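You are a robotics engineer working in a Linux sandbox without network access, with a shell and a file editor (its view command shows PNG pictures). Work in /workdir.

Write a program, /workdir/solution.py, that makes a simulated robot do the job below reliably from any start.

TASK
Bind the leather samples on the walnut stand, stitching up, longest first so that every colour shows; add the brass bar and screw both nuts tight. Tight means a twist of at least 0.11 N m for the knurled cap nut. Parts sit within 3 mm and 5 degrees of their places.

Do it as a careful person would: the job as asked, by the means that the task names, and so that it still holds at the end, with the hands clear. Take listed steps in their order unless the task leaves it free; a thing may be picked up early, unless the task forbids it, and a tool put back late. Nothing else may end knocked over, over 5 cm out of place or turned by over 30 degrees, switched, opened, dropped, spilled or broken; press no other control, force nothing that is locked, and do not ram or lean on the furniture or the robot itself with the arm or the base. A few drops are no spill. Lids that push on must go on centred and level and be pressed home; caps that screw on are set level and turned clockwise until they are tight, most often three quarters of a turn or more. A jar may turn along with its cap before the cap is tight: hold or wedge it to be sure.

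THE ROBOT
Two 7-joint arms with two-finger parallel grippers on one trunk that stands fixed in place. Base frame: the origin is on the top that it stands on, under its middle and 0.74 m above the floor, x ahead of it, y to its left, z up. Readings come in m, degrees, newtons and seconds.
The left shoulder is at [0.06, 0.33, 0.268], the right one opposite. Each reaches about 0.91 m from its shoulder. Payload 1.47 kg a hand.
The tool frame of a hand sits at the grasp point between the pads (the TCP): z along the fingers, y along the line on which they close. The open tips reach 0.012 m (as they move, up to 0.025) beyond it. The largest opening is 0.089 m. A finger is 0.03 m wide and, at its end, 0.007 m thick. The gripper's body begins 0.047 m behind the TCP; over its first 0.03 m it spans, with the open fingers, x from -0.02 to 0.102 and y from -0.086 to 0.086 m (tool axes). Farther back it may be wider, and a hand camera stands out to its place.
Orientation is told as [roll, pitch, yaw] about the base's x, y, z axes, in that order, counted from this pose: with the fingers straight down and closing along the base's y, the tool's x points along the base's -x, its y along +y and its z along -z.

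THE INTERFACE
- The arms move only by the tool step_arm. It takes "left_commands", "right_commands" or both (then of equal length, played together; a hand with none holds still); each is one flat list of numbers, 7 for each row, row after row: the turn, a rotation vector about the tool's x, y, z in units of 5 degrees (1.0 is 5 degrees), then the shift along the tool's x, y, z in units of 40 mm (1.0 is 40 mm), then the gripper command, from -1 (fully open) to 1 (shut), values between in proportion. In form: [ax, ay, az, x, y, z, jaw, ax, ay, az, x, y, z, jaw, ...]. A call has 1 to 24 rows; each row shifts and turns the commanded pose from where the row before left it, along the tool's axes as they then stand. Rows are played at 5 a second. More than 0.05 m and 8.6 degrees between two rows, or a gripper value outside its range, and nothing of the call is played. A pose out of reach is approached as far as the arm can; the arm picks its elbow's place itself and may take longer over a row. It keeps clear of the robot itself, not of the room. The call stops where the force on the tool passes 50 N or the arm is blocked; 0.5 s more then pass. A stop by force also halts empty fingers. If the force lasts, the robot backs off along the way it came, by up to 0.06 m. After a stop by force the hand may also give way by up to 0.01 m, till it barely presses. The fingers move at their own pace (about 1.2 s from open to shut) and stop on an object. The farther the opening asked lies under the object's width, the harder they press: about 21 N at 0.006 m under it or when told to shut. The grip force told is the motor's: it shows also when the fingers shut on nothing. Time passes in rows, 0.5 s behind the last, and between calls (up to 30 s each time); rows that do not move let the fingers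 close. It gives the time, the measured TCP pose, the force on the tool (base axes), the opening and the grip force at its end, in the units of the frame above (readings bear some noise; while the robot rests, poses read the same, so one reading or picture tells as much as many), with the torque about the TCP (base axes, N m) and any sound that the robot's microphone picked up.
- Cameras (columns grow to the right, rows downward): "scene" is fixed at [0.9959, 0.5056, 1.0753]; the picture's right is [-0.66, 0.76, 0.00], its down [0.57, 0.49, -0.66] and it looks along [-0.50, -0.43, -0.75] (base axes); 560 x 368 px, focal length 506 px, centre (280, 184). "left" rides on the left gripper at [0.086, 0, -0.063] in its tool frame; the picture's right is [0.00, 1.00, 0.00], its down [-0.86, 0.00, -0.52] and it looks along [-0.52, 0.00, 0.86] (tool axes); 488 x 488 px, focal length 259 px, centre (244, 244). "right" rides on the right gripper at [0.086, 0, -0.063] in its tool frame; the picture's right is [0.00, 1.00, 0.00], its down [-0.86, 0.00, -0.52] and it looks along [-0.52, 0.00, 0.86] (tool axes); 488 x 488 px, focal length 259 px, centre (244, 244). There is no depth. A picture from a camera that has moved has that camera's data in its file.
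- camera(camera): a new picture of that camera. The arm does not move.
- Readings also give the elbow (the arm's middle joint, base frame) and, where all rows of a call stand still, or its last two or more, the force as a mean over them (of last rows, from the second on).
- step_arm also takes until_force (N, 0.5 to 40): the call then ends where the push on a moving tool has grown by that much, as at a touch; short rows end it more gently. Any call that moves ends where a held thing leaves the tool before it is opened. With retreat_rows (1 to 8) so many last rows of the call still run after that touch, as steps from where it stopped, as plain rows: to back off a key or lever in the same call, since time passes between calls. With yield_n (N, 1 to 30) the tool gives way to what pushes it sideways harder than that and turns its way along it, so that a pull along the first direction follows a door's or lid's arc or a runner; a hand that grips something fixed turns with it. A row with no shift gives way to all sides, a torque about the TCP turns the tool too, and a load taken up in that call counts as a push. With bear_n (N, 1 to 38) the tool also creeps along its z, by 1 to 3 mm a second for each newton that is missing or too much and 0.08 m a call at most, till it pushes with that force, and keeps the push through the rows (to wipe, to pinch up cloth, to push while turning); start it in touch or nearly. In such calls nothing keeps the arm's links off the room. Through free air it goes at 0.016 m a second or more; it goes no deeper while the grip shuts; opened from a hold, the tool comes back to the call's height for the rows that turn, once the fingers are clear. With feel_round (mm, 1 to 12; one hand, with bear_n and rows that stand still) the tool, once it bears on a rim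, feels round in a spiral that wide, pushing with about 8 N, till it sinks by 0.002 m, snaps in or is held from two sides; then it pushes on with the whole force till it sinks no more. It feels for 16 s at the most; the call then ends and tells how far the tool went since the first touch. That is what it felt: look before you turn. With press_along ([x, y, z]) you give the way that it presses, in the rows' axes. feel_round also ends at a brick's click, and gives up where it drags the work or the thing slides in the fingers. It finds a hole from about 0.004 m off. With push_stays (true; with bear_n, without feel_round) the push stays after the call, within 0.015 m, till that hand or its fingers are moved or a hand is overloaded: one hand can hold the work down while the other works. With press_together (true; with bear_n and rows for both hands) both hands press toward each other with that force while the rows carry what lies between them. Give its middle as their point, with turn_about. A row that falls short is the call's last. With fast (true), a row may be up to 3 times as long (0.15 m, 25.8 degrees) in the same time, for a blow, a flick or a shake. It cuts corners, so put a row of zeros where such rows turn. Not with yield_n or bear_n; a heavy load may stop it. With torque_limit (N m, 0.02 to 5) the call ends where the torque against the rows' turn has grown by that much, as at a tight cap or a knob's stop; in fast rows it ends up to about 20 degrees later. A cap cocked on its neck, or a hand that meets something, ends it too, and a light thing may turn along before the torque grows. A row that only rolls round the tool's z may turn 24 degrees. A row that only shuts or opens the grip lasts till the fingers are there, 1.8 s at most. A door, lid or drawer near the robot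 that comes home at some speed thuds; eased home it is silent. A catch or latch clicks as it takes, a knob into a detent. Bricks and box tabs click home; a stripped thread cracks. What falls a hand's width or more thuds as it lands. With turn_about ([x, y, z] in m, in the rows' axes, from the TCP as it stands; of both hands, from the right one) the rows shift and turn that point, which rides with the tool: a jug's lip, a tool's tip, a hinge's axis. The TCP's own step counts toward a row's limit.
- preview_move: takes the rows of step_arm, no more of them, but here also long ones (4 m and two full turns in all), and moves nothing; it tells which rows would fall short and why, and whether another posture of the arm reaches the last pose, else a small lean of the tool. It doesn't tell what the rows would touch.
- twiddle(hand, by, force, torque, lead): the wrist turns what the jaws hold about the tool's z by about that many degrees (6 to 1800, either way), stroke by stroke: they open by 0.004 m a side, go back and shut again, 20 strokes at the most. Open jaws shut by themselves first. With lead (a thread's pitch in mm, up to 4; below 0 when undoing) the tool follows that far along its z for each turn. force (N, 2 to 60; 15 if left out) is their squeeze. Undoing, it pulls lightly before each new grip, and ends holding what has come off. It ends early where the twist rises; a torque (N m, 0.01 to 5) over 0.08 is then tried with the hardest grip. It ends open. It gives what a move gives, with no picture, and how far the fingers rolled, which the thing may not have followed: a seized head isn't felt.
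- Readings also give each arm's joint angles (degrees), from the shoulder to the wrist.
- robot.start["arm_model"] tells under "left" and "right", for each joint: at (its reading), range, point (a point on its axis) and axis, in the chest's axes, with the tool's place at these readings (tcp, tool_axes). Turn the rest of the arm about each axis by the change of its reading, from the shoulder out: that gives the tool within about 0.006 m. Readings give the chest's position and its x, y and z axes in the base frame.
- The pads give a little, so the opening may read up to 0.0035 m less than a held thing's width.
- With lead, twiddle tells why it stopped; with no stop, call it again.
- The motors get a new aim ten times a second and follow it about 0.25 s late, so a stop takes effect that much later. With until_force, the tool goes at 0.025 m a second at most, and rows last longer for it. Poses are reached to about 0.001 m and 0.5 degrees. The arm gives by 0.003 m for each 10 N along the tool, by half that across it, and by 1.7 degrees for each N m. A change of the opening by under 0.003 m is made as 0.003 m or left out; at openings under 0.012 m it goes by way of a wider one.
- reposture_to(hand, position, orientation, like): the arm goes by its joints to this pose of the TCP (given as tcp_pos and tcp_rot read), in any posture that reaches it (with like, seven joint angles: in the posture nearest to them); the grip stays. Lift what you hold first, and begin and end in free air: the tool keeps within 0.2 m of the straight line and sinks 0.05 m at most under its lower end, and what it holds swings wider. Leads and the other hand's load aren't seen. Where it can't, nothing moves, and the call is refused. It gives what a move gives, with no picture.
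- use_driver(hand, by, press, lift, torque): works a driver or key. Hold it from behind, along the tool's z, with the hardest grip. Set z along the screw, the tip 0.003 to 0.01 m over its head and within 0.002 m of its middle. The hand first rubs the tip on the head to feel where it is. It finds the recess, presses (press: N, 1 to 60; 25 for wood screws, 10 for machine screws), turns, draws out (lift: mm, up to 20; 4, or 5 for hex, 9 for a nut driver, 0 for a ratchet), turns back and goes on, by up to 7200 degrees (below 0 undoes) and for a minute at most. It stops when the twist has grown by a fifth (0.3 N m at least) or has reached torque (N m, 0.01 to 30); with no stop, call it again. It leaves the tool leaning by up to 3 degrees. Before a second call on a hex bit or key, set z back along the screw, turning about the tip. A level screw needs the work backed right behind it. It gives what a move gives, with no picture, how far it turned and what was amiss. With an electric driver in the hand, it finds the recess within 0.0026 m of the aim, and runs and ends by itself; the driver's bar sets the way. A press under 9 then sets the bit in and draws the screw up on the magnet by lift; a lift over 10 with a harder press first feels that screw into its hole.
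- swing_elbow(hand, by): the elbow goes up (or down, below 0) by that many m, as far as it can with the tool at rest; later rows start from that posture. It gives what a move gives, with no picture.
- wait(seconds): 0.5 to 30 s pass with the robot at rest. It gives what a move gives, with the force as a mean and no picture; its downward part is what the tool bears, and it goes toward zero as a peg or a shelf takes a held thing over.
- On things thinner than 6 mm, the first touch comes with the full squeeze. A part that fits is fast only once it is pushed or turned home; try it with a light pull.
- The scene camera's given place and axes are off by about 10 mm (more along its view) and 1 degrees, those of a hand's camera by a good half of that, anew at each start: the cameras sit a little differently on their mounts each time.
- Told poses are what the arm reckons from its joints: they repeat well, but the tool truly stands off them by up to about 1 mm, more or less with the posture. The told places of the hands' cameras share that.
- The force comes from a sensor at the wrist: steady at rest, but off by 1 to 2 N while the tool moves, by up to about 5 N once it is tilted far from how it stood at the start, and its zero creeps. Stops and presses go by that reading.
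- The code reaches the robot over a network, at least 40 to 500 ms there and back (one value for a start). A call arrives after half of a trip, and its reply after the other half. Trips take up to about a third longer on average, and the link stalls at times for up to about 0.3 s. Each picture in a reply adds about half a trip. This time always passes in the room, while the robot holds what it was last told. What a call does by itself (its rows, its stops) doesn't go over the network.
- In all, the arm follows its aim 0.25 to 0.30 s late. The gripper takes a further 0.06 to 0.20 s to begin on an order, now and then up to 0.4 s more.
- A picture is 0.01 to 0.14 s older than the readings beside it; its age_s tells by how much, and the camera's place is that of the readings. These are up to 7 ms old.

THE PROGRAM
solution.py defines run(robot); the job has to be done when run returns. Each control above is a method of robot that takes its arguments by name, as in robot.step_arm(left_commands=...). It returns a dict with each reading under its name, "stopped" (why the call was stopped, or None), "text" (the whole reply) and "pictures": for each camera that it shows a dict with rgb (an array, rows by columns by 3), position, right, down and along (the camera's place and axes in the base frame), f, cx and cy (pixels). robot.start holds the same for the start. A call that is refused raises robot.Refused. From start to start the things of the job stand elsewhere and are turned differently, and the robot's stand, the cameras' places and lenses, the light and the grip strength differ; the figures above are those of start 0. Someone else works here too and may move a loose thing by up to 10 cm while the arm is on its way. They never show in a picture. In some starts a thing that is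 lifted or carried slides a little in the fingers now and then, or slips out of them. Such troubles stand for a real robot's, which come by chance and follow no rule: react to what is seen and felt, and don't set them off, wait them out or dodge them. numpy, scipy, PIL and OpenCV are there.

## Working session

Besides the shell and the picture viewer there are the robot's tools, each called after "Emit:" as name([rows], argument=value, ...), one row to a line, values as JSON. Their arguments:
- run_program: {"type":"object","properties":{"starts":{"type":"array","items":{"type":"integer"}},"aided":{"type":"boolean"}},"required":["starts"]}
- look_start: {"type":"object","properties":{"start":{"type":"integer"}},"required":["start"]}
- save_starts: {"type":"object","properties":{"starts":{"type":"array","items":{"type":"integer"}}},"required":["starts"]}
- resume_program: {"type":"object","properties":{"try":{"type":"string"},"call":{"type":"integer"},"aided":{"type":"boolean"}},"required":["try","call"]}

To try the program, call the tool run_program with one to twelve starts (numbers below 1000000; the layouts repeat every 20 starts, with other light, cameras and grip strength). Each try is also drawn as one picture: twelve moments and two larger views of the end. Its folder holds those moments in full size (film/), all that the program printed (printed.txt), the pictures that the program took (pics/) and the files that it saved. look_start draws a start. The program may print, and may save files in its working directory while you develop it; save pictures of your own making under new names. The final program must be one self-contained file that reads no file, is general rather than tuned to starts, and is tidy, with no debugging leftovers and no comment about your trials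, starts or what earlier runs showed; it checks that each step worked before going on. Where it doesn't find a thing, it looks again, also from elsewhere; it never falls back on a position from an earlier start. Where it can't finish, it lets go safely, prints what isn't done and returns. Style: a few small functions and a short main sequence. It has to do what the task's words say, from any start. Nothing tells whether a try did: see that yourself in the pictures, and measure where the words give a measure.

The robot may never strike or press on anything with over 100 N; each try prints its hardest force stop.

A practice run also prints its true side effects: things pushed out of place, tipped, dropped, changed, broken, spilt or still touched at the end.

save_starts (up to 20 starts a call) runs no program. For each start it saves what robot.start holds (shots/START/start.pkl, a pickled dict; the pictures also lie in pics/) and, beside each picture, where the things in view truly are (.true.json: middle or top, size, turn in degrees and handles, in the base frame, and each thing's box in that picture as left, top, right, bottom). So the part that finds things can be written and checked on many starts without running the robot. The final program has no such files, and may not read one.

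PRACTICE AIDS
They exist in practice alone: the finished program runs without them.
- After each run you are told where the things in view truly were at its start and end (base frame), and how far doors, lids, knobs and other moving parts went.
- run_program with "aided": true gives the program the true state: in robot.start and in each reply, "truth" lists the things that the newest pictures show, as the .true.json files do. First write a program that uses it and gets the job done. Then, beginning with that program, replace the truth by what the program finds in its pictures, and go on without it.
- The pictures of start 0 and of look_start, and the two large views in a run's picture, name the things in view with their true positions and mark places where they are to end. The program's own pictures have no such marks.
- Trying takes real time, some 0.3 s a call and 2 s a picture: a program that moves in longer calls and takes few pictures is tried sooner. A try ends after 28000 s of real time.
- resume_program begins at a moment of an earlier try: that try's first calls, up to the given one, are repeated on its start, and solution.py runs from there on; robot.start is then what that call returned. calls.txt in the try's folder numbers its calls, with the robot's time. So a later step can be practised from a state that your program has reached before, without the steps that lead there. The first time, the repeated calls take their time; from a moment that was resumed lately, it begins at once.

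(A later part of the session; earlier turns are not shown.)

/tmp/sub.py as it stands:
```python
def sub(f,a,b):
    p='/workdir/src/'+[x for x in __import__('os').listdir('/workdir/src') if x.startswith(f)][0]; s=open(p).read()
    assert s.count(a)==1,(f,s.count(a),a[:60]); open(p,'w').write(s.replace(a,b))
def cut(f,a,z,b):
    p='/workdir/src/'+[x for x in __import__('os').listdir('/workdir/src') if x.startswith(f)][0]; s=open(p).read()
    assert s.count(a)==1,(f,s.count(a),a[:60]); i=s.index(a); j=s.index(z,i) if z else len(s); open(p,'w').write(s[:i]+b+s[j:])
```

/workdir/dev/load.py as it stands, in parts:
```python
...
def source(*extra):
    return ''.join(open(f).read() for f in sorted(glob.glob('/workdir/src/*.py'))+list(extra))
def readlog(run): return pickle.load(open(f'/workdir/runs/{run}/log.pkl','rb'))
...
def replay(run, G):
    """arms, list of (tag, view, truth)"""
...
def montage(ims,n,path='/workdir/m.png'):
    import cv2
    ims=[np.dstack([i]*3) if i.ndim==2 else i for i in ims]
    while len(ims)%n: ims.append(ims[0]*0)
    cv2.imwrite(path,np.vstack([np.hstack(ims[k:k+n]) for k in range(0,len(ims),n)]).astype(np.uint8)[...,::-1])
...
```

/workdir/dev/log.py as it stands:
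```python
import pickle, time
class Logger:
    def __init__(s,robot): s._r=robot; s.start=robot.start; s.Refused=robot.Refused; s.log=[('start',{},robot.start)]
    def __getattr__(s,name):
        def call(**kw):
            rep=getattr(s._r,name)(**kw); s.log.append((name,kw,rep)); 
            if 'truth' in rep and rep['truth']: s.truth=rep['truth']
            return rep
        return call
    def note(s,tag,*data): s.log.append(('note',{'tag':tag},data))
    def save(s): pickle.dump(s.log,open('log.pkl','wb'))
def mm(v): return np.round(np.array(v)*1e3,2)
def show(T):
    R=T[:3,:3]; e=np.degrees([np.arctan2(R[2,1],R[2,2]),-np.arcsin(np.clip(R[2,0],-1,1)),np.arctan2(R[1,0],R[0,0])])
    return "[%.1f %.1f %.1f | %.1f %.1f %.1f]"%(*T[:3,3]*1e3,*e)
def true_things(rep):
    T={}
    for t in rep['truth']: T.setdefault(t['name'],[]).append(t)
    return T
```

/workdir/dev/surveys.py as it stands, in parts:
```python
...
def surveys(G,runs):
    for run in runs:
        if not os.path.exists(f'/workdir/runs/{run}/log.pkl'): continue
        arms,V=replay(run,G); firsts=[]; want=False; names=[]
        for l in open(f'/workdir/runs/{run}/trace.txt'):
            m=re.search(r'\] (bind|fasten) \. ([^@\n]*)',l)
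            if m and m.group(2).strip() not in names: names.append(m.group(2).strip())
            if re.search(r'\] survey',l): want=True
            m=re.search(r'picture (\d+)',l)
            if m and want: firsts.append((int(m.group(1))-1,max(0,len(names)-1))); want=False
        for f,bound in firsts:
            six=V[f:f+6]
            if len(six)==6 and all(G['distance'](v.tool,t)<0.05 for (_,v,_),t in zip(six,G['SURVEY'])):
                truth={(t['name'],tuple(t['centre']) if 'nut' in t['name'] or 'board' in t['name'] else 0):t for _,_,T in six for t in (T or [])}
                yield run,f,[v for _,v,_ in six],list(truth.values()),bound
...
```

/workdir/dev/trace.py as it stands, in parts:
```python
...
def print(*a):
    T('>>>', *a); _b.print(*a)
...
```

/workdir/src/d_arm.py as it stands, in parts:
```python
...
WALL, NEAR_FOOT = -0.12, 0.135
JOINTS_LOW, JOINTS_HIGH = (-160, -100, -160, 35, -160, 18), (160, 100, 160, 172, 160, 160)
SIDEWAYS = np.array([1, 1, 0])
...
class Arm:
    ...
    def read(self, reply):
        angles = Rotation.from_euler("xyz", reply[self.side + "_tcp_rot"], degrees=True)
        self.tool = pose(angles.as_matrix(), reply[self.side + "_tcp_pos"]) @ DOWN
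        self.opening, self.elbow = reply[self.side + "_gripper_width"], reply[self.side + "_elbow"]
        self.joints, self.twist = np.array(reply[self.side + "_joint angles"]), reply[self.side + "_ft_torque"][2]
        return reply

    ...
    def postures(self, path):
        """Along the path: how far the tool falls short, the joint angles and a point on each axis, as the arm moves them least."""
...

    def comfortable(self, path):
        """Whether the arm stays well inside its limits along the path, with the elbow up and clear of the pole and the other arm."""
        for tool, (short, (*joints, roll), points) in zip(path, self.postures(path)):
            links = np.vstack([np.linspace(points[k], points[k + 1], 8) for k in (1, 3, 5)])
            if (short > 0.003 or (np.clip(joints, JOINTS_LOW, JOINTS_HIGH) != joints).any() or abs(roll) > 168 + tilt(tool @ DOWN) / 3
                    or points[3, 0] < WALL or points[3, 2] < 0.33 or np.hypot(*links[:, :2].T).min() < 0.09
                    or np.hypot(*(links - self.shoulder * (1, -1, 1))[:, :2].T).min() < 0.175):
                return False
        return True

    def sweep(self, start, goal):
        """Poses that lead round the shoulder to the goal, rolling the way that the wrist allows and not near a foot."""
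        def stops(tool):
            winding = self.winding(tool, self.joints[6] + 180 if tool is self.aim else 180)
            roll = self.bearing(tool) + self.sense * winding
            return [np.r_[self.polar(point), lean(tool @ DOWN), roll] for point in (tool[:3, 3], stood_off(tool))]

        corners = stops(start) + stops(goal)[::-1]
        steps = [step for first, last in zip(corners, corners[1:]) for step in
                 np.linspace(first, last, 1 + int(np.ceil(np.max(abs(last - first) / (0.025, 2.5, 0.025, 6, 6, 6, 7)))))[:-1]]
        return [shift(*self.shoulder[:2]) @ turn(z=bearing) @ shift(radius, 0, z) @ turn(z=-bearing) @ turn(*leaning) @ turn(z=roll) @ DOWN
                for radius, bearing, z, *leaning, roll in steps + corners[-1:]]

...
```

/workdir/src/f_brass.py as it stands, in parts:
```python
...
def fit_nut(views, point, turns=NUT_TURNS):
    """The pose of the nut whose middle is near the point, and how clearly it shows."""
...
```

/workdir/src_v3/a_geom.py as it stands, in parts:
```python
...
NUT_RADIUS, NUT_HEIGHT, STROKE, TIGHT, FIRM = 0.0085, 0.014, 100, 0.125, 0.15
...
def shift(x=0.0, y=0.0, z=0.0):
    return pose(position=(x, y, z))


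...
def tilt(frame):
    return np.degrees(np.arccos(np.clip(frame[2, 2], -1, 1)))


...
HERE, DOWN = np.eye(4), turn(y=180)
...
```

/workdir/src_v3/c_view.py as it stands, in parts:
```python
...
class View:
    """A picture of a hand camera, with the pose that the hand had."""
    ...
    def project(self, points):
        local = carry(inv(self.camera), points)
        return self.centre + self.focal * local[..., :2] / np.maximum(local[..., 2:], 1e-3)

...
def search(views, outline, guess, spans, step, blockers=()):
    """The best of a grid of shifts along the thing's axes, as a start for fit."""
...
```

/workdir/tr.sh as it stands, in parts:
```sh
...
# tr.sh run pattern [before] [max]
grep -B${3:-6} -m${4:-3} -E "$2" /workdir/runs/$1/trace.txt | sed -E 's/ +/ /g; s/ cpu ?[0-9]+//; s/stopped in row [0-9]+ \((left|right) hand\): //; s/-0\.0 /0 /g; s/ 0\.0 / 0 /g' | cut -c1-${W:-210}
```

```bash
cd /workdir; cp -r src src_v4; cat > /tmp/e1.py <<'EOF'
exec(open('/tmp/sub.py').read())
cut('d_','    def comfortable(self, path):','    def sweep(self','''    def strains(self, path):
        """For each pose, by how much the arm passes its limits: of reach, joints, elbow's place and room to the pole and the other arm."""
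        for tool, (short, (*joints, roll), points) in zip(path, self.postures(path)):
            links = np.vstack([np.linspace(points[k], points[k + 1], 8) for k in (1, 3, 5)])
            pole, other = (np.hypot(*(links - axis)[:, :2].T).min() for axis in (0, self.shoulder * (1, -1, 1)))
            lengths = short - 0.003, WALL - points[3, 0], 0.33 - points[3, 2], 0.09 - pole, 0.175 - other
            yield np.r_[400 * np.array(lengths), JOINTS_LOW - joints, joints - JOINTS_HIGH, abs(roll) - 168 - tilt(tool @ DOWN) / 3]

    def comfortable(self, path):
        """Whether the arm stays inside its limits along the path, or at least no farther outside than it is now."""
        allowed = np.maximum(0, next(self.strains([self.tool])) + 1)
        return all((strain <= allowed).all() for strain in self.strains(path))

''')
sub('d_','JOINTS_LOW, JOINTS_HIGH = (-160, -100, -160, 35, -160, 18), (160, 100, 160, 172, 160, 160)','JOINTS_LOW, JOINTS_HIGH = np.array([(-160, -100, -160, 35, -160, 18), (160, 100, 160, 172, 160, 160)])')
EOF
cat /tmp/sub.py; python /tmp/e1.py; grep -n -A16 "def strains" src/d_arm.py; grep -n "fasten" runs/035_start47/trace.txt | head; python - <<'EOF'
import pickle
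s=pickle.load(open('/workdir/shots/7/start.pkl','rb'))
print(s['arm_model']['left']['range'])
EOF
```

```text
def sub(f,a,b):
    p='/workdir/src/'+[x for x in __import__('os').listdir('/workdir/src') if x.startswith(f)][0]; s=open(p).read()
    assert s.count(a)==1,(f,s.count(a),a[:60]); open(p,'w').write(s.replace(a,b))
def cut(f,a,z,b):
    p='/workdir/src/'+[x for x in __import__('os').listdir('/workdir/src') if x.startswith(f)][0]; s=open(p).read()
    assert s.count(a)==1,(f,s.count(a),a[:60]); i=s.index(a); j=s.index(z,i) if z else len(s); open(p,'w').write(s[:i]+b+s[j:])
100:    def strains(self, path):
101-        """For each pose, by how much the arm passes its limits: of reach, joints, elbow's place and room to the pole and the other arm."""
102-        for tool, (short, (*joints, roll), points) in zip(path, self.postures(path)):
103-            links = np.vstack([np.linspace(points[k], points[k + 1], 8) for k in (1, 3, 5)])
104-            pole, other = (np.hypot(*(links - axis)[:, :2].T).min() for axis in (0, self.shoulder * (1, -1, 1)))
105-            lengths = short - 0.003, WALL - points[3, 0], 0.33 - points[3, 2], 0.09 - pole, 0.175 - other
106-            yield np.r_[400 * np.array(lengths), JOINTS_LOW - joints, joints - JOINTS_HIGH, abs(roll) - 168 - tilt(tool @ DOWN) / 3]
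107-
108-    def comfortable(self, path):
109-        """Whether the arm stays inside its limits along the path, or at least no farther outside than it is now."""
110-        allowed = np.maximum(0, next(self.strains([self.tool])) + 1)
111-        return all((strain <= allowed).all() for strain in self.strains(path))
112-
113-    def sweep(self, start, goal):
114-        """Poses that lead round the shoulder to the goal, rolling the way that the wrist allows and not near a foot."""
115-        def stops(tool):
116-            winding = self.winding(tool, self.joints[6] + 180 if tool is self.aim else 180)
311:[ 756.7 #506 cpu   46] fasten . the first nut
377:[1094.7 #684 cpu   50] fasten . the second nut
412:[1185.3 #738 cpu   69] fasten . the second nut
447:[1305.5 #808 cpu   75] fasten . the second nut
479:[1404.3 #858 cpu  100] fasten . the second nut
513:[1491.7 #910 cpu  114] fasten . the second nut
549:[1608.4 #968 cpu  142] fasten . the second nut
584:[1698.5 #1021 cpu  155] fasten . the second nut
615:[1789.2 #1072 cpu  169] fasten . the second nut
667:[1924.2 #1162 cpu  192] fasten . the second nut
[[-175.0, 175.0], [-116.0, 118.0], [-175.0, 175.0], [-3.0, 181.0], [-175.0, 175.0], [-95.0, 178.0], [-175.0, 175.0]]
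```

```bash
cd /workdir; grep -A75 -m1 "fasten . the second" runs/035_start47/trace.txt | grep -v picture | sed -E 's/ +/ /g; s/ cpu ?[0-9]+//' | cut -c1-200; ls runs/035_start47 | head
```

```text
[1094.7 #684] fasten . the second nut
[1094.7 #684] look_round . [0.18 0.373 0.006] 0.017
[1094.7 #685] choose 84 -> right 2.20 [219.1 302.6 57.2 | 180.0 -20.0 180.0]
[1103.1 #691] choose 49 -> right 2.13 [268.6 362.1 40.9 | 180.0 -40.0 120.0]
[1109.8 #696] look_round -> [2]
[1109.8 #696] fit_nut -> ([183.0 372.2 15.6 | 180.0 30.0 90.0], 0.426)
[1109.8 #696] locate -> None the second nut @[183.0 372.2 15.6 | 180.0 30.0 90.0]
[1109.8 #696] choose 0 -> right NONE
[1109.8 #696] park .
[1126.6 #702] preview row 17: the arm would meet the robot's body; short by 0.007 m and 0.0 degrees; no clear posture reaches the la [175.5 372.8 64.1 | 180.0 -45.0 -90.0]
[1126.6 #703] preview row 17: the arm would meet the robot's body; short by 0.047 m and 0.0 degrees; no clear posture reaches the la [175.7 381.6 53.9 | 180.0 -60.0 -90.0]
[1126.6 #704] preview row 17: the arm would meet the robot's body; short by 0.005 m and 0.0 degrees; no clear posture reaches the la [175.7 378.8 57.7 | 180.0 -45.0 -90.0]
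[1126.6 #704] choose 3 -> left NONE
[1126.6 #704] drag . the second nut @[183.0 372.2 15.6 | 180.0 30.0 90.0]
[1126.6 #704] choose 146 -> left NONE
[1126.6 #704] >>> Trouble: the second nut is out of reach.
[1126.6 #704] let_go .
[1145.6 #707] park .
[1146.6 #708] survey .
[1185.3 #738] refit -> ([159.8 62.9 1.3 | 0.0 -0.0 1.0], 0.696)
[1185.3 #738] follow_stand -> ([159.8 62.9 1.3 | 0.0 -0.0 1.0], 0.696)
[1185.3 #738] spot box [243.3 59.1 56.0 | 0.0 -0.0 90.2][26.52 6.64 9. ]
[1185.3 #738] spot box [218.3 64.3 66.0 | 0.0 -0.0 91.3][26.34 6.02 9. ]
[1185.3 #738] spot box [180.7 373.4 6.0 | 0.0 -0.0 100.1][10.42 8.57 9. ]
[1185.3 #738] spot box [162.8 61.3 84.0 | 0.0 -0.0 92.1][25.5 15.72 9. ]
[1185.3 #738] survey -> None
[1185.3 #738] fasten . the second nut
[1185.3 #738] look_round . [0.181 0.373 0.006] 0.017
[1185.3 #739] choose 84 -> left 2.13 [262.8 339.0 40.9 | 180.0 -40.0 -150.0]
[1197.1 #745] park .
[1203.6 #749] choose 31 -> right 2.20 [261.4 375.3 57.2 | 180.0 -20.0 120.0]
[1217.9 #755] look_round -> [2]
[1217.9 #755] fit_nut -> ([181.0 369.0 4.5 | 0.0 15.0 50.0], 0.418)
[1217.9 #755] locate -> None the second nut @[181.0 369.0 4.5 | 0.0 15.0 50.0]
[1217.9 #755] choose 0 -> right NONE
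[1217.9 #755] park .
[1235.2 #761] choose 27 -> left 5.57 [182.4 372.3 32.0 | 175.6 29.4 33.3]
[1244.9 #767] fit_nut -> ([183.3 367.2 5.8 | 0.0 30.0 100.0], 0.460)
[1244.9 #767] fit_nut -> ([181.7 368.9 4.5 | 0.0 15.0 50.0], 0.309)
[1252.2 #770] stopped left stopped in row 1 (left hand): the held thing left the tool; the comman [184.7 373.8 42.0 | 175.2 28.8 33.1] goal [183.2 372.2 38.1 | 175.6 29.4 33.3] twist -0.05
[1252.2 #770] >>> Trouble: the fingers did not close on the second nut.
[1252.2 #770] let_go .
[1256.5 #773] park .
[1266.8 #778] survey .
[1305.5 #808] refit -> ([160.0 62.9 1.4 | 0.0 -0.0 1.0], 0.707)
[1305.5 #808] follow_stand -> ([160.0 62.9 1.4 | 0.0 -0.0 1.0], 0.707)
[1305.5 #808] spot box [241.4 58.3 56.0 | 0.0 -0.0 92.7][25.8 6.28 9. ]
[1305.5 #808] spot box [218.9 64.1 66.0 | 0.0 -0.0 92.6][26.31 6.04 9. ]
[1305.5 #808] spot box [176.0 375.4 6.0 | 0.0 -0.0 104.0][11.05 8.61 9. ]
[1305.5 #808] spot box [164.2 64.1 84.0 | 0.0 -0.0 91.1][28.22 15.35 9. ]
[1305.5 #808] survey -> None
[1305.5 #808] fasten . the second nut
[1305.5 #808] look_round . [0.176 0.375 0.006] 0.017
[1305.5 #809] choose 79 -> left 2.13 [258.1 341.0 40.9 | 180.0 -40.0 -150.0]
[1317.5 #816] choose 29 -> left 3.21 [65.0 445.7 119.8 | 180.0 -40.0 -90.0]
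calls.txt
film
film.png
log.pkl
pics
printed.txt
solution.py
trace.txt
```

```bash
cd /workdir; cat /tmp/v2.py | head -30; python /tmp/v2.py 035_start47 0.183,0.370,0.008 690 696 745 755 767 2>&1 | tail -5; grep -i nut shots/7/pics/*left*.true.json | head -3 | cut -c1-100;  python - <<'EOF'
import json,glob
for f in glob.glob('/workdir/shots/7/pics/*.true.json')[:1]:
    d=json.load(open(f))
    for t in (d if isinstance(d,list) else d.get('things',d)):
        if isinstance(t,dict) and any(w in t['name'] for w in('nut','bar','board','stand','tray')): print({k:v for k,v in t.items() if k!='box'})
EOF
cat src/f_brass.py
```

```text
import sys; sys.path.insert(0,'/workdir')
from dev.load import *
exec(source('/workdir/dev/log.py'))
run=sys.argv[1]; idx=[int(a) for a in sys.argv[3:]]; pt=np.array(eval(sys.argv[2]))
log=readlog(run); num={}; k=-1
for i,x in enumerate(log):
    if x[0]!='note': k+=1; num[i]=k
arms,V=replay(run,globals()); ims=[]
for tag,v,truth in V:
    if num[v.index] in idx:
        if truth: print(num[v.index],[(t['centre'],t['tilt'],t['yaw']) for t in truth if 'nut' in t['name']])
        c=v.project(pt).astype(int); R=90; im=cv2.resize(np.pad(v.rgb,((R,R),(R,R),(0,0)))[c[1]:c[1]+2*R,c[0]:c[0]+2*R],None,fx=2,fy=2,interpolation=cv2.INTER_CUBIC)
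        for b in brass_blobs(v): cv2.polylines(im,[((b-c+R+.5)*2).astype(np.int32)],True,(255,0,0),1)
        ims.append(im)
montage(ims,min(4,len(ims)))
690 [([0.224, 0.063, 0.044], 0, 91.0), ([0.159, 0.044, 0.084], 0, -43.0), ([0.183, 0.37, 0.011], 33, 99.0)]
696 [([0.224, 0.063, 0.044], 0, 91.0), ([0.159, 0.044, 0.084], 0, -43.0), ([0.183, 0.37, 0.011], 33, 99.0)]
745 [([0.224, 0.063, 0.044], 0, 91.0), ([0.159, 0.044, 0.084], 0, -43.0), ([0.183, 0.37, 0.011], 33, 99.0)]
755 [([0.224, 0.063, 0.044], 0, 91.0), ([0.159, 0.044, 0.084], 0, -43.0), ([0.183, 0.37, 0.011], 33, 99.0)]
767 [([0.224, 0.063, 0.044], 0, 91.0), ([0.159, 0.044, 0.084], 0, -43.0), ([0.183, 0.37, 0.011], 33, 99.0)]
{"time_s": 0.0, "things": [{"name": "walnut sample stand", "centre": [0.232, 0.069, 0.044], "size": 
{'name': 'walnut sample stand', 'centre': [0.232, 0.069, 0.044], 'size': [0.09, 0.19, 0.087], 'yaw': 90.0, 'tilt': 0, 'foot_top_z': [0.0, 0.087]}
{'name': 'brass binding bar', 'centre': [0.072, 0.149, 0.004], 'size': [0.054, 0.022, 0.008], 'yaw': -122.0, 'tilt': 0, 'foot_top_z': [0.0, 0.008]}
{'name': 'knurled cap nut', 'centre': [0.269, 0.296, 0.015], 'size': [0.017, 0.017, 0.014], 'yaw': 75.0, 'tilt': 0, 'foot_top_z': [0.008, 0.022]}
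{'name': 'knurled cap nut', 'centre': [0.183, 0.37, 0.011], 'size': [0.017, 0.017, 0.014], 'yaw': 99.0, 'tilt': 33, 'foot_top_z': [-0.001, 0.022]}
# ---------------------------------------------------------------- finding brass

COMPASS = arc((0, 0, 0), 1, 0, 352.5, 48)[:, :2]
NUT_POINTS = np.vstack([arc((0, 0, z - NUT_HEIGHT / 2), radius, 0, 345, 24)[:, :3] for radius, z in
                        ((NUT_RADIUS, 0), (NUT_RADIUS, 0.01), (0.0073, 0.0119), (0.0033, 0.0134), (0, NUT_HEIGHT))])
NUT_TURNS = np.array([turn(z=yaw) @ turn(y=tip) for tip in range(0, 181, 15) for yaw in range(0, 360, 10) if tip % 180 or not yaw])


def brass_blobs(view):
    """The convex outlines of a picture's brass-coloured areas."""
    red, green, blue = view.image.transpose(2, 0, 1) + 4
    mask = (blue / np.percentile(blue / green, 85) < 0.56 * green) & (red > 0.95 * green) & (red < 2 * green)
    mask = cv2.morphologyEx(mask.astype(np.uint8), cv2.MORPH_OPEN, np.ones((3, 3)))
    mask = cv2.morphologyEx(mask, cv2.MORPH_CLOSE, np.ones((5, 5)))
    contours, _ = cv2.findContours(mask, cv2.RETR_EXTERNAL, cv2.CHAIN_APPROX_NONE)
    return [cv2.convexHull(contour)[:, 0].astype(float) for contour in contours if len(contour) > 20]


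def box_round(view, blob, z):
    """An upright box round the thing that shows as this blob and has its middle at this height."""
    middle, size, angle = cv2.minAreaRect(view.on_level(blob, z)[:, :2].astype(np.float32))
    (width, length), angle = sorted(size), angle + 90 * (size[0] < size[1])
    return Box(shift(*middle, z) @ turn(z=angle), (-length / 2, length / 2), (-width / 2, width / 2), (-0.009, 0.009))


def boxes_near(view, point, within):
    """The boxes round the blobs that lie near the point, the nearest first."""
    boxes = [box_round(view, blob, point[2]) for blob in brass_blobs(view)]
    boxes = [box for box in boxes if distance(box.frame, shift(*point)) < within and box.half[1] > 0.003]
    return sorted(boxes, key=lambda box: distance(box.frame, shift(*point)))


def brass_spots(views, ground, known):
    """Boxes round whatever is of brass, lies on the ground and is not one of the known things."""
    found, spots = [], []
    for view in views:
        eye = view.camera[:3, 3]
        for blob in brass_blobs(view):
            ray = view.on_level(np.tile((blob.min(0) + blob.max(0)) / 2, (101, 1)), np.linspace(0.1, 0, 101)[:, None])
            landed = np.any([box.hides(eye, ray, 0) | box.hides(eye, ray - (0, 0, 0.007), 0) for box in ground], 0)
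            point = ray[landed.argmax()]
            if landed.any() and not any(box.hides(eye, point, 0.003) for box in known):
                cut_off = abs(blob - view.centre).max() > view.centre[0] - 2
                found.append((cut_off - unit(eye - point)[2], box_round(view, blob, point[2])))
    for _, box in sorted(found, key=lambda item: item[0]):
        if box.half[1] > 0.004 and box.half[0] < 0.04 and not any(headroom([box], [spot]) > 0 for spot in spots):
            spots.append(box)
    return spots


def nut_silhouettes(view, middle, turns):
    """For each turn of a nut near the middle: how well it matches the picture, and at which pixel."""
    shades = np.log(view.image + 6)
    shades = np.dstack([shades[..., 1] - shades[..., 2], shades[..., :2].mean(2)])
    centre = view.project(middle)
    reach = ((view.project(middle + NUT_POINTS @ turns[:, :3, :3].transpose(0, 2, 1)) - centre) @ COMPASS.T).max(1)
    radii = reach[:, None] / np.maximum(COMPASS @ COMPASS.T, 1e-6)
    normals, edge = COMPASS[radii.argmin(2)][:, None], (radii.min(2)[..., None] * COMPASS)[:, None]
    chosen = np.tile(np.r_[centre, 0], (len(turns), 1))
    for shifts, sizes in ((range(-4, 5), [0]), ((-0.4, 0, 0.4), (-0.5, 0, 0.7))):
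        tries = chosen[:, None] + list(itertools.product(shifts, shifts, sizes))
        pixels = [edge + tries[:, :, None, :2] + (tries[:, :, None, 2:] + side) * normals for side in (-1, 1)]
        inner, outer = (cv2.remap(shades, side.reshape(len(turns), -1, 2).astype(np.float32), None, cv2.INTER_LINEAR) for side in pixels)
        yellower, brighter = np.moveaxis((inner - outer).reshape(len(turns), -1, len(COMPASS), 2), 3, 0)
        yellower = np.maximum(yellower, 0)
        scores = np.sqrt(yellower * (abs(brighter) + yellower)).clip(0, 0.9).mean(2)
        chosen = tries[np.arange(len(turns)), scores.argmax(1)]
    return scores.max(1), chosen[:, :2]


def bore_evidence(view, frame, offset):
    """Above zero where a dark bore shows in an even face, below where that should show but does not."""
    facing = unit(frame[:3, 3] - view.camera[:3, 3]) @ frame[:3, 2]
    if facing < 0.3:
        return 0.0
    rings = np.array([arc((0, 0, -NUT_HEIGHT / 2), radius, 0, 345, 24)[:, :3] for radius in (0.002, 0.0042, 0.0065)])
    bore, *face = np.log(view.colours(view.project(carry(frame, rings)) + offset)[..., :2].sum(2) + 12)
    return facing ** 2 * np.clip(np.percentile(face[0] - bore, 25) - np.mean(abs(face - np.median(face))), -0.1, 0.1)


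def fit_nut(views, point, turns=NUT_TURNS):
    """The pose of the nut whose middle is near the point, and how clearly it shows."""
    scores, rays = 0.01 * np.isin(np.round(turns[:, 2, 2], 2), (-1, 0, 1)), []
    for view in views:
        middles = [box.frame[:3, 3] for box in boxes_near(view, point, 0.02)[:1]] + [point]
        matches, pixels, middle = max(((*nut_silhouettes(view, middle, turns), middle) for middle in middles), key=lambda fit: fit[0].max())
        if matches.max() > 0.2:
            bores = [bore_evidence(view, shift(*middle) @ turned, pixel - view.project(middle)) for turned, pixel in zip(turns, pixels)]
            scores = scores + (matches + bores) / len(views)
            rays.append((view.camera[:3, 3], unit(view.rays(pixels))))
    k = scores.argmax()
    weights = [1e-6 * np.eye(3) + np.diag((0, 0, 0.01))] + [np.eye(3) - np.outer(ray[k], ray[k]) for _, ray in rays]
    places = [point] + [eye for eye, _ in rays]
    middle = np.linalg.solve(sum(weights), sum(weight @ place for weight, place in zip(weights, places)))
    return shift(*middle) @ turns[k] @ shift(z=-NUT_HEIGHT / 2), scores[k]


def fit_bar(views, point):
    """The poses in which a bar near the point fits the pictures, each with its support."""
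    tips = [(0, 0), (0, 15), (0, -15), (15, 0), (-15, 0), (30, 0), (-30, 0), (0, 30), (0, -30), (0, 90), (0, -90)]
    guesses = [box.frame @ turn(z=90) @ turn(x=roll) @ turn(y=pitch) @ shift(z=BAR_THICK / 2)
               for view in views for box in boxes_near(view, point, 0.025) if box.half[0] > 0.018 for roll, pitch in tips]
    guesses = [search(views, bar_outline, guess, (0.003, 0.003, 0.003), 0.0015) for guess in guesses]
    return [fit_plate(views, bar_outline, guess) for guess in distinct(guesses)]
```

View /workdir/m.png

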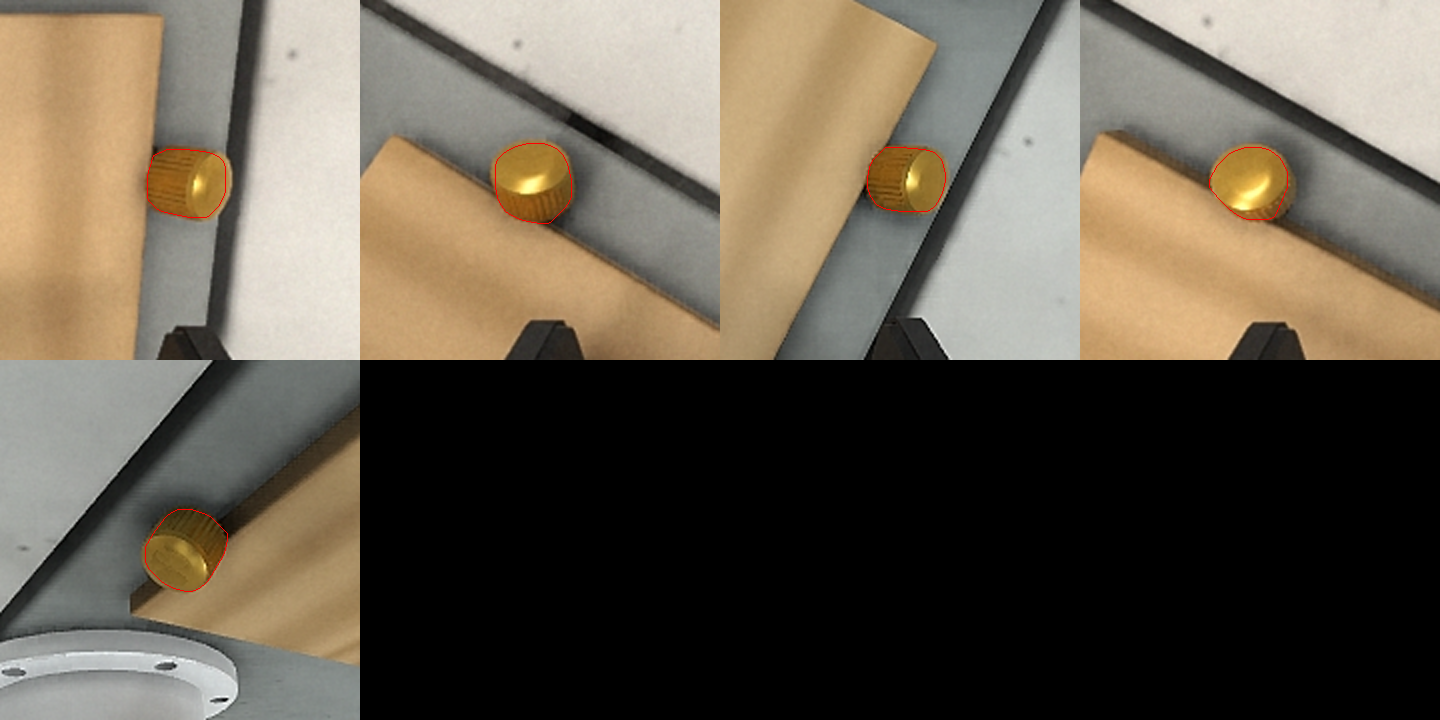

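```bash
cd /workdir; grep -l fit_nut /tmp/*.py dev/*.py; cat dev/load.py; ls runs | sed 's/_.*//' | uniq -c | tail -14
```

```text
/tmp/q4.py
/tmp/v1.py
dev/trace.py
import pickle, sys, glob
sys.path.insert(0,'/workdir')
def source(*extra):
    return ''.join(open(f).read() for f in sorted(glob.glob('/workdir/src/*.py'))+list(extra))
def readlog(run): return pickle.load(open(f'/workdir/runs/{run}/log.pkl','rb'))
import numpy as np
class FakeRobot:
    def __init__(s,start): s.start=start
def replay(run, G):
    """arms, list of (tag, view, truth)"""
    log=readlog(run); robot=FakeRobot(log[0][2]); arms={s:G['Arm'](robot,s) for s in ('left','right')}; out=[]
    for i,(n,kw,rep) in enumerate(log):
        if n=='note':
            if kw['tag']=='mount': out[-1][1].arm.mount=rep[0]
            continue
        if 'left_tcp_pos' in rep and n!='preview_move':
            for a in arms.values(): a.read(rep)
        if n=='camera' and kw['camera']!='scene':
            side=kw['camera']; v=G['View'](rep['pictures'][side],arms[side]); v.index=i
            tag=log[i+1][1]['tag'] if i+1<len(log) and log[i+1][0]=='note' else None
            v.rgb=rep['pictures'][side]['rgb']
            out.append((tag,v,rep.get('truth')))
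    return arms,out
def montage(ims,n,path='/workdir/m.png'):
    import cv2
    ims=[np.dstack([i]*3) if i.ndim==2 else i for i in ims]
    while len(ims)%n: ims.append(ims[0]*0)
    cv2.imwrite(path,np.vstack([np.hstack(ims[k:k+n]) for k in range(0,len(ims),n)]).astype(np.uint8)[...,::-1])
RUNS=['016_start0','016_start8','016_start9','016_start14','017_start20','017_start28','017_start34','017_start39']
      1 022
      1 023
      1 024
      1 025
      1 026
      1 027
      1 028
     12 029
      1 030
      1 031
      1 032
     12 033
      2 034
      8 035
```

```bash
cd /workdir; cat > /tmp/nd.py <<'EOF'
# dataset of nut look_rounds: (run, point, views, true centre, true axis)
import sys,re,glob,os,pickle; sys.path.insert(0,'/workdir')
from dev.load import *
exec(source('/workdir/dev/log.py'))
data=[]
for d in sorted(glob.glob('/workdir/runs/0[23]*_start*')):
    run=os.path.basename(d)
    if not os.path.exists(d+'/log.pkl') or not os.path.exists(d+'/trace.txt') or run<'021': continue
    L=open(d+'/trace.txt').read().split('\n'); groups=[]; cur=None
    for l in L:
        m=re.search(r'look_round \. \[([^\]]*)\] 0.017',l)
        if m: cur=[np.array([float(x) for x in m.group(1).split()]),[]]
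        elif cur is not None:
            m=re.search(r'picture (\d+)',l)
            if m: cur[1].append(int(m.group(1)))
            if 'look_round ->' in l: groups.append(cur); cur=None
    if not groups: continue
    try: arms,V=replay(run,globals())
    except Exception as e: print(run,e); continue
    for p,ks in groups:
        vs=[V[k-1] for k in ks if k-1<len(V)]
        if not vs or not vs[0][2]: continue
        ts=[t for v in vs for t in (v[2] or []) if 'nut' in t['name'] and np.linalg.norm(np.array(t['centre'])-p)<0.025]
        views=[]
        for _,v,_ in vs:
            import copy
            v=copy.copy(v); a=copy.copy(v.arm); a.robot=None; v.arm=a; views.append((v.rgb, v.tool, v.camera, {k:x for k,x in v.__dict__.items() if k not in('arm','rgb','image') and np.size(x)<50}))
        data.append((run,p,ks,ts[0] if ts else None))
pickle.dump(data,open('/tmp/nd.pkl','wb')); print(len(data))
import collections
print(collections.Counter((None if t is None else t['tilt']) for *_,t in data))
EOF
time python /tmp/nd.py; sed -n 1,45p src/c_view.py
```

```text
198
Counter({0: 136, 88: 25, 90: 13, 33: 8, None: 7, 32: 3, 180: 3, 134: 2, 89: 1})
# ---------------------------------------------------------------- pictures

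class View:
    """A picture of a hand camera, with the pose that the hand had."""

    def __init__(self, picture, arm):
        axes = np.column_stack([picture["right"], picture["down"], picture["along"]])
        self.tool = pose(Rotation.from_matrix(axes).as_matrix() @ CAMERA[:3, :3].T, arm.tool[:3, 3])
        self.image = cv2.GaussianBlur(picture["rgb"].astype(np.float32), (0, 0), 0.6)
        self.plain = cv2.morphologyEx(self.image, cv2.MORPH_OPEN, cv2.getStructuringElement(cv2.MORPH_ELLIPSE, (5, 5)))
        self.focal, self.centre = picture["f"], np.array([picture["cx"], picture["cy"]]) - 0.5
        self.arm = arm
        self.blockers = hand_boxes(self.tool, arm.opening)[1:]

    @property
    def camera(self):
        return self.tool @ self.arm.mount

    def project(self, points):
        local = carry(inv(self.camera), points)
        return self.centre + self.focal * local[..., :2] / np.maximum(local[..., 2:], 1e-3)

    def rays(self, pixels):
        return np.c_[(pixels - self.centre) / self.focal, np.ones(len(pixels))] @ self.camera[:3, :3].T

    def on_level(self, pixels, z):
        rays, eye = self.rays(pixels), self.camera[:3, 3]
        return eye + rays * (z - eye[2]) / np.minimum(rays[:, 2:], -0.1)

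    def shows(self, points, blockers=()):
        pixels, eye = self.project(points), self.camera[:3, 3]
        seen = (abs(pixels - self.centre) < self.centre - 6).all(-1)
        for box in self.blockers:
            seen &= ~box.hides(eye, points, 0.0015)
        for box in blockers:
            seen &= ~box.hides(eye, points, 0.0008)
        return seen

    def colours(self, pixels):
        return cv2.remap(self.plain, pixels.astype(np.float32), None, cv2.INTER_LINEAR, borderMode=cv2.BORDER_REPLICATE)

    def edges_of(self, outline, frame, blockers=()):
        """The edge points of a thing that show here, with their pixels and the normals there."""
        edges = outline(carry(inv(frame), self.camera[:3, 3]))
        edges = edges[self.shows(carry(frame, edges[:, :3]), blockers)]
real	0m15.338s
user	0m10.012s
sys	0m3.112s
```

```bash
cd /workdir; cat > /tmp/nd2.py <<'EOF'
import sys,re,glob,os,pickle,copy,types; sys.path.insert(0,'/workdir')
from dev.load import *
exec(source('/workdir/dev/log.py'))
data=pickle.load(open('/tmp/nd.pkl','rb')); out=[]; last=None
for run,p,ks,t in data:
    if run!=last: arms,V=replay(run,globals()); log=readlog(run); last=run
    vs=[]
    for k in ks:
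        v=V[k-1][1]
        mount=log[v.index+1][2][0] if log[v.index+1][0]=='note' else v.arm.mount
        vs.append(dict(rgb=v.rgb,tool=v.tool,mount=mount,focal=v.focal,centre=v.centre))
    out.append((run,p,vs,t))
pickle.dump(out,open('/tmp/nd2.pkl','wb'))
EOF
python /tmp/nd2.py; cat > /tmp/ne.py <<'EOF'
import sys,pickle,types,multiprocessing as mp; sys.path.insert(0,'/workdir')
from dev.load import *
exec(source('/workdir/dev/log.py',*sys.argv[1:]))
cv2.setNumThreads(1)
D=pickle.load(open('/tmp/nd2.pkl','rb'))
def mk(d):
    v=View.__new__(View); v.tool=d['tool']; v.image=cv2.GaussianBlur(d['rgb'].astype(np.float32),(0,0),0.6)
    v.plain=cv2.morphologyEx(v.image,cv2.MORPH_OPEN,cv2.getStructuringElement(cv2.MORPH_ELLIPSE,(5,5)))
    v.focal,v.centre=d['focal'],d['centre']; v.arm=types.SimpleNamespace(mount=d['mount']); v.blockers=[]; v.rgb=d['rgb']; return v
def one(k):
    run,p,vs,t=D[k]; f,s=fit_nut([mk(d) for d in vs],p); return f,s
if __name__=='__main__':
    R=mp.Pool().map(one,range(len(D))); bad=0
    for k,((run,p,vs,t),(f,s)) in enumerate(zip(D,R)):
        if t is None: print(k,run,'none',p,'%.2f'%s); continue
        e=abs(tilt(f)-t['tilt']); c=(f@shift(z=NUT_HEIGHT/2))[:3,3]-t['centre']
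        if e>8 or np.linalg.norm(c)>0.0025 or s<0.3: bad+=1; print(k,run,len(vs),t['tilt'],show(f),mm(c),'%.2f'%s)
    print(bad,len(D))
EOF
nproc; time python /tmp/ne.py
```

```text
2
0 021_start10 2 88 [435.9 369.4 8.2 | 0.0 75.0 80.0] [1.12 1.04 1.02] 0.41
1 021_start10 2 0 [380.4 315.8 9.4 | 0.0 15.0 -110.0] [-0.24 -0.87  1.2 ] 0.35
4 021_start11 2 0 [418.5 322.9 21.0 | 180.0 0.0 180.0] [-0.52 -1.15 -1.  ] 0.22
9 021_start14 2 0 [469.4 245.7 2.8 | 0.0 -0.0 0.0] [-0.57  0.68  2.8 ] 0.40
13 021_start14 1 0 [15.4 258.0 -1.0 | 0.0 -0.0 0.0] [-1.61  1.97 -1.  ] 0.51
17 021_start16 2 0 [423.8 13.6 11.8 | 180.0 0.0 180.0] [ 0.8   0.64 -2.24] 0.40
19 021_start16 2 0 [343.2 -89.8 19.7 | 180.0 0.0 180.0] [ 0.18  0.17 -2.25] 0.38
24 021_start19 2 32 [455.5 254.2 4.5 | 0.0 45.0 -10.0] [-0.61  0.35 -1.54] 0.37
37 025_start11 2 0 [342.1 329.5 19.2 | 180.0 0.0 180.0] [ 0.06 -0.54 -2.83] 0.38
43 029_start42 2 0 [491.3 166.7 4.9 | 0.0 30.0 150.0] [ 0.31 -0.52  3.97] 0.40
45 029_start42 none [0.281 0.029 0.057] 0.11
47 029_start42 none [0.276 0.03  0.053] 0.01
48 029_start42 2 0 [224.6 30.0 79.6 | 180.0 0.0 180.0] [ 0.62  0.01 -3.39] 0.39
49 029_start42 none [0.276 0.028 0.053] 0.01
50 029_start42 2 0 [229.2 27.1 72.4 | 0.0 75.0 150.0] [-0.64  0.44 -1.8 ] 0.32
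51 029_start42 none [0.276 0.031 0.053] 0.01
52 029_start42 2 0 [228.9 31.0 75.6 | 0.0 90.0 -160.0] [-1.67 -1.35 -0.44] 0.26
53 029_start42 2 0 [249.0 47.0 56.0 | 0.0 -0.0 0.0] [-7.  0. 19.] 0.01
54 029_start42 2 0 [191.1 36.6 74.0 | 0.0 -0.0 0.0] [-2.94 14.64 -3.  ] 0.11
55 029_start42 2 0 [224.7 29.8 79.6 | 180.0 0.0 180.0] [ 0.67 -0.2  -3.36] 0.39
59 029_start43 2 180 [300.2 -99.6 22.0 | 180.0 0.0 180.0] [0.18 0.39 0.  ] 0.24
62 029_start43 2 0 [96.2 175.5 2.3 | 0.0 -0.0 0.0] [1.15 0.54 2.33] 0.39
73 029_start45 2 90 [209.3 12.8 6.0 | 0.0 90.0 -10.0] [ 1.19  2.62 -3.  ] 0.29
74 029_start45 2 90 [206.7 9.6 13.0 | 0.0 90.0 -10.0] [-1.39 -0.66  3.96] 0.32
75 029_start45 2 90 [207.4 10.6 12.8 | 0.0 90.0 -20.0] [-1.04 -0.81  3.76] 0.31
76 029_start45 2 90 [208.7 17.7 6.0 | 0.0 90.0 -80.0] [-5.08  1.8  -3.  ] 0.21
77 029_start45 none [0.296 0.043 0.055] 0.01
78 029_start45 2 0 [276.4 62.0 65.0 | 0.0 90.0 180.0] [-8.59e+00  1.00e-02  2.10e+01] 0.11
79 029_start45 2 0 [213.7 53.3 75.8 | 0.0 90.0 90.0] [ 0.74 13.34 -8.23] 0.21
80 029_start45 2 90 [214.6 14.4 9.3 | 0.0 75.0 -110.0] [-2.71 -0.94  2.09] 0.31
81 029_start45 2 90 [208.8 12.7 6.0 | 0.0 90.0 -10.0] [ 0.65  2.49 -3.  ] 0.29
82 029_start45 2 90 [215.1 14.0 9.1 | 0.0 75.0 -110.0] [-2.24 -1.3   1.89] 0.32
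83 029_start45 2 90 [209.8 13.2 6.0 | 0.0 90.0 -10.0] [ 1.73  3.01 -3.  ] 0.21
84 029_start45 none [0.295 0.043 0.055] 0.01
85 029_start45 2 0 [271.7 58.1 66.8 | 180.0 75.0 -0.0] [-13.02  -3.89  21.  ] 0.10
86 029_start45 2 0 [206.4 62.9 84.8 | 180.0 75.0 180.0] [ 0.15 16.87 -1.  ] 0.12
87 029_start46 2 88 [289.4 369.5 4.3 | 0.0 30.0 0.0] [ 0.86 -1.5   1.37] 0.35
89 029_start46 2 88 [330.4 -86.5 15.1 | 0.0 90.0 90.0] [-1.62  0.53 -1.92] 0.32
92 029_start46 2 0 [335.2 -83.4 18.6 | 180.0 0.0 180.0] [ 0.22 -0.4  -3.42] 0.46
94 029_start47 2 0 [269.2 296.3 20.6 | 180.0 0.0 180.0] [ 0.25  0.31 -1.42] 0.38
96 029_start47 2 0 [273.5 -41.0 19.8 | 180.0 0.0 180.0] [ 1.51  0.03 -2.23] 0.43
100 029_start47 2 0 [387.7 329.0 19.7 | 180.0 0.0 180.0] [ 0.68  0.98 -2.3 ] 0.41
105 029_start47 2 0 [277.0 -43.5 19.5 | 180.0 0.0 180.0] [ 0.03 -0.55 -2.55] 0.36
107 029_start47 2 33 [183.1 371.8 16.5 | 180.0 30.0 90.0] [ 0.07 -1.73 -0.61] 0.49
108 029_start47 2 33 [180.8 368.5 4.0 | 0.0 15.0 60.0] [-1.3   0.03 -0.2 ] 0.42
109 029_start47 2 33 [182.9 371.8 16.6 | 180.0 30.0 90.0] [-0.08 -1.74 -0.51] 0.47
112 029_start51 2 0 [418.9 324.6 18.7 | 180.0 0.0 180.0] [-0.14  0.63 -3.34] 0.36
116 029_start53 2 0 [302.7 373.3 3.9 | 0.0 -0.0 0.0] [ 0.7  -0.74  3.91] 0.46
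121 029_start58 2 0 [229.2 292.6 7.6 | 0.0 15.0 -150.0] [-1.32 -0.35 -0.6 ] 0.41
122 029_start58 2 0 [338.5 -75.1 19.4 | 180.0 0.0 180.0] [-0.52 -0.07 -2.61] 0.48
125 029_start58 2 0 [98.8 238.3 1.9 | 0.0 15.0 50.0] [-0.01  0.66  1.69] 0.52
139 033_start41 2 88 [200.6 156.6 25.7 | 0.0 90.0 -20.0] [0.15 0.25 0.66] 0.29
140 033_start41 2 89 [243.0 115.3 9.5 | 0.0 90.0 130.0] [-1.51  2.71  0.47] 0.45
141 033_start41 2 90 [198.8 102.7 9.1 | 0.0 75.0 130.0] [-1.52  2.85  1.87] 0.47
142 033_start41 2 88 [420.3 -102.5 18.0 | 0.0 90.0 170.0] [-2.62  0.72  1.03] 0.28
143 033_start41 2 0 [332.1 -74.2 8.0 | 0.0 15.0 -140.0] [-1.28 -0.39 -0.22] 0.38
151 033_start5 2 0 [260.1 350.9 18.8 | 180.0 0.0 180.0] [ 0.14 -0.08 -3.24] 0.40
154 035_start11 2 0 [419.2 323.8 19.3 | 180.0 0.0 180.0] [ 0.21 -0.19 -2.72] 0.42
158 035_start11 2 0 [324.8 -107.9 19.2 | 180.0 0.0 180.0] [-0.23  0.12 -2.79] 0.43
175 035_start46 2 88 [289.3 369.4 4.4 | 0.0 30.0 0.0] [ 0.83 -1.61  1.51] 0.36
177 035_start46 none [0.249 0.304 0.014] 0.01
178 035_start46 2 0 [246.0 59.0 48.0 | 0.0 -0.0 0.0] [17. -6. 11.] 0.01
179 035_start46 2 0 [213.2 61.9 58.7 | 0.0 90.0 0.0] [-8.81 -3.1  14.67] 0.20
182 035_start47 2 33 [183.0 372.2 15.6 | 180.0 30.0 90.0] [ 0.04 -1.32 -1.49] 0.43
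183 035_start47 2 33 [181.0 369.0 4.5 | 0.0 15.0 50.0] [-0.88  0.37  0.3 ] 0.42
184 035_start47 2 88 [177.2 376.4 9.9 | 0.0 90.0 -80.0] [ 0.46 -2.46  0.89] 0.46
185 035_start47 2 88 [179.0 365.8 7.7 | 0.0 75.0 100.0] [-0.18  0.43  0.56] 0.47
186 035_start47 2 88 [180.5 365.2 11.5 | 0.0 90.0 100.0] [1.28 0.09 2.46] 0.42
189 035_start47 2 88 [180.7 365.5 11.8 | 0.0 90.0 100.0] [1.51 0.43 2.83] 0.43
191 035_start47 2 88 [178.1 366.3 6.4 | 0.0 75.0 90.0] [ 0.09  1.03 -0.8 ] 0.44
193 035_start58 2 0 [339.1 -75.1 19.2 | 180.0 0.0 180.0] [ 0.05 -0.12 -2.76] 0.50
64 198
real	0m40.103s
user	1m12.530s
sys	0m6.047s
```

```bash
cd /workdir; cat > /tmp/nv.py <<'EOF'
import sys; ks=[int(a) for a in sys.argv[1:]]; sys.argv=sys.argv[:1]
exec(open('/tmp/ne.py').read().split("if __name__")[0])
ims=[]
for k in ks:
    run,p,vs,t=D[k]; print(k,run,t and (t['centre'],t['tilt'],t.get('foot_top_z')))
    for d in vs:
        v=mk(d); c=v.project(np.array(t['centre']) if t else p).astype(int); R=40
        im=cv2.resize(np.pad(v.rgb,((R,R),(R,R),(0,0)))[c[1]:c[1]+2*R,c[0]:c[0]+2*R],None,fx=2.5,fy=2.5,interpolation=cv2.INTER_CUBIC).copy()
        cv2.putText(im,str(k),(2,14),0,0.5,(255,0,0)); ims.append(im)
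montage(ims,6)
EOF
python /tmp/nv.py 154 158 193 151 94 122 175 59 4; grep -m3 -A8 "fasten" runs/035_start11/trace.txt | grep -E "fit_nut|locate" | cut -c1-150
```

```text
154 035_start11 ([0.419, 0.324, 0.015], 0, [0.008, 0.022])
158 035_start11 ([0.325, -0.108, 0.015], 0, [0.008, 0.022])
193 035_start58 ([0.339, -0.075, 0.015], 0, [0.008, 0.022])
151 033_start5 ([0.26, 0.351, 0.015], 0, [0.008, 0.022])
94 029_start47 ([0.269, 0.296, 0.015], 0, [0.008, 0.022])
122 029_start58 ([0.339, -0.075, 0.015], 0, [0.008, 0.022])
175 035_start46 ([0.292, 0.371, 0.009], 88, [-0.004, 0.021])
59 029_start43 ([0.3, -0.1, 0.015], 180, [0.008, 0.022])
4 021_start11 ([0.419, 0.324, 0.015], 0, [0.008, 0.022])
[ 626.6 #437 cpu   46]   fit_nut -> ([419.2 323.8 19.4 | 180.0 0.0 180.0], 0.414)
[ 626.6 #437 cpu   46]   locate -> None the first nut @[419.2 323.8 22.5 | 180.0 0.0 180.0]
[1154.3 #736 cpu   81]   fit_nut -> ([324.8 -107.9 19.2 | 180.0 0.0 180.0], 0.432)
[1154.3 #736 cpu   81]   locate -> None the second nut @[324.8 -107.9 22.5 | 180.0 0.0 180.0]
```

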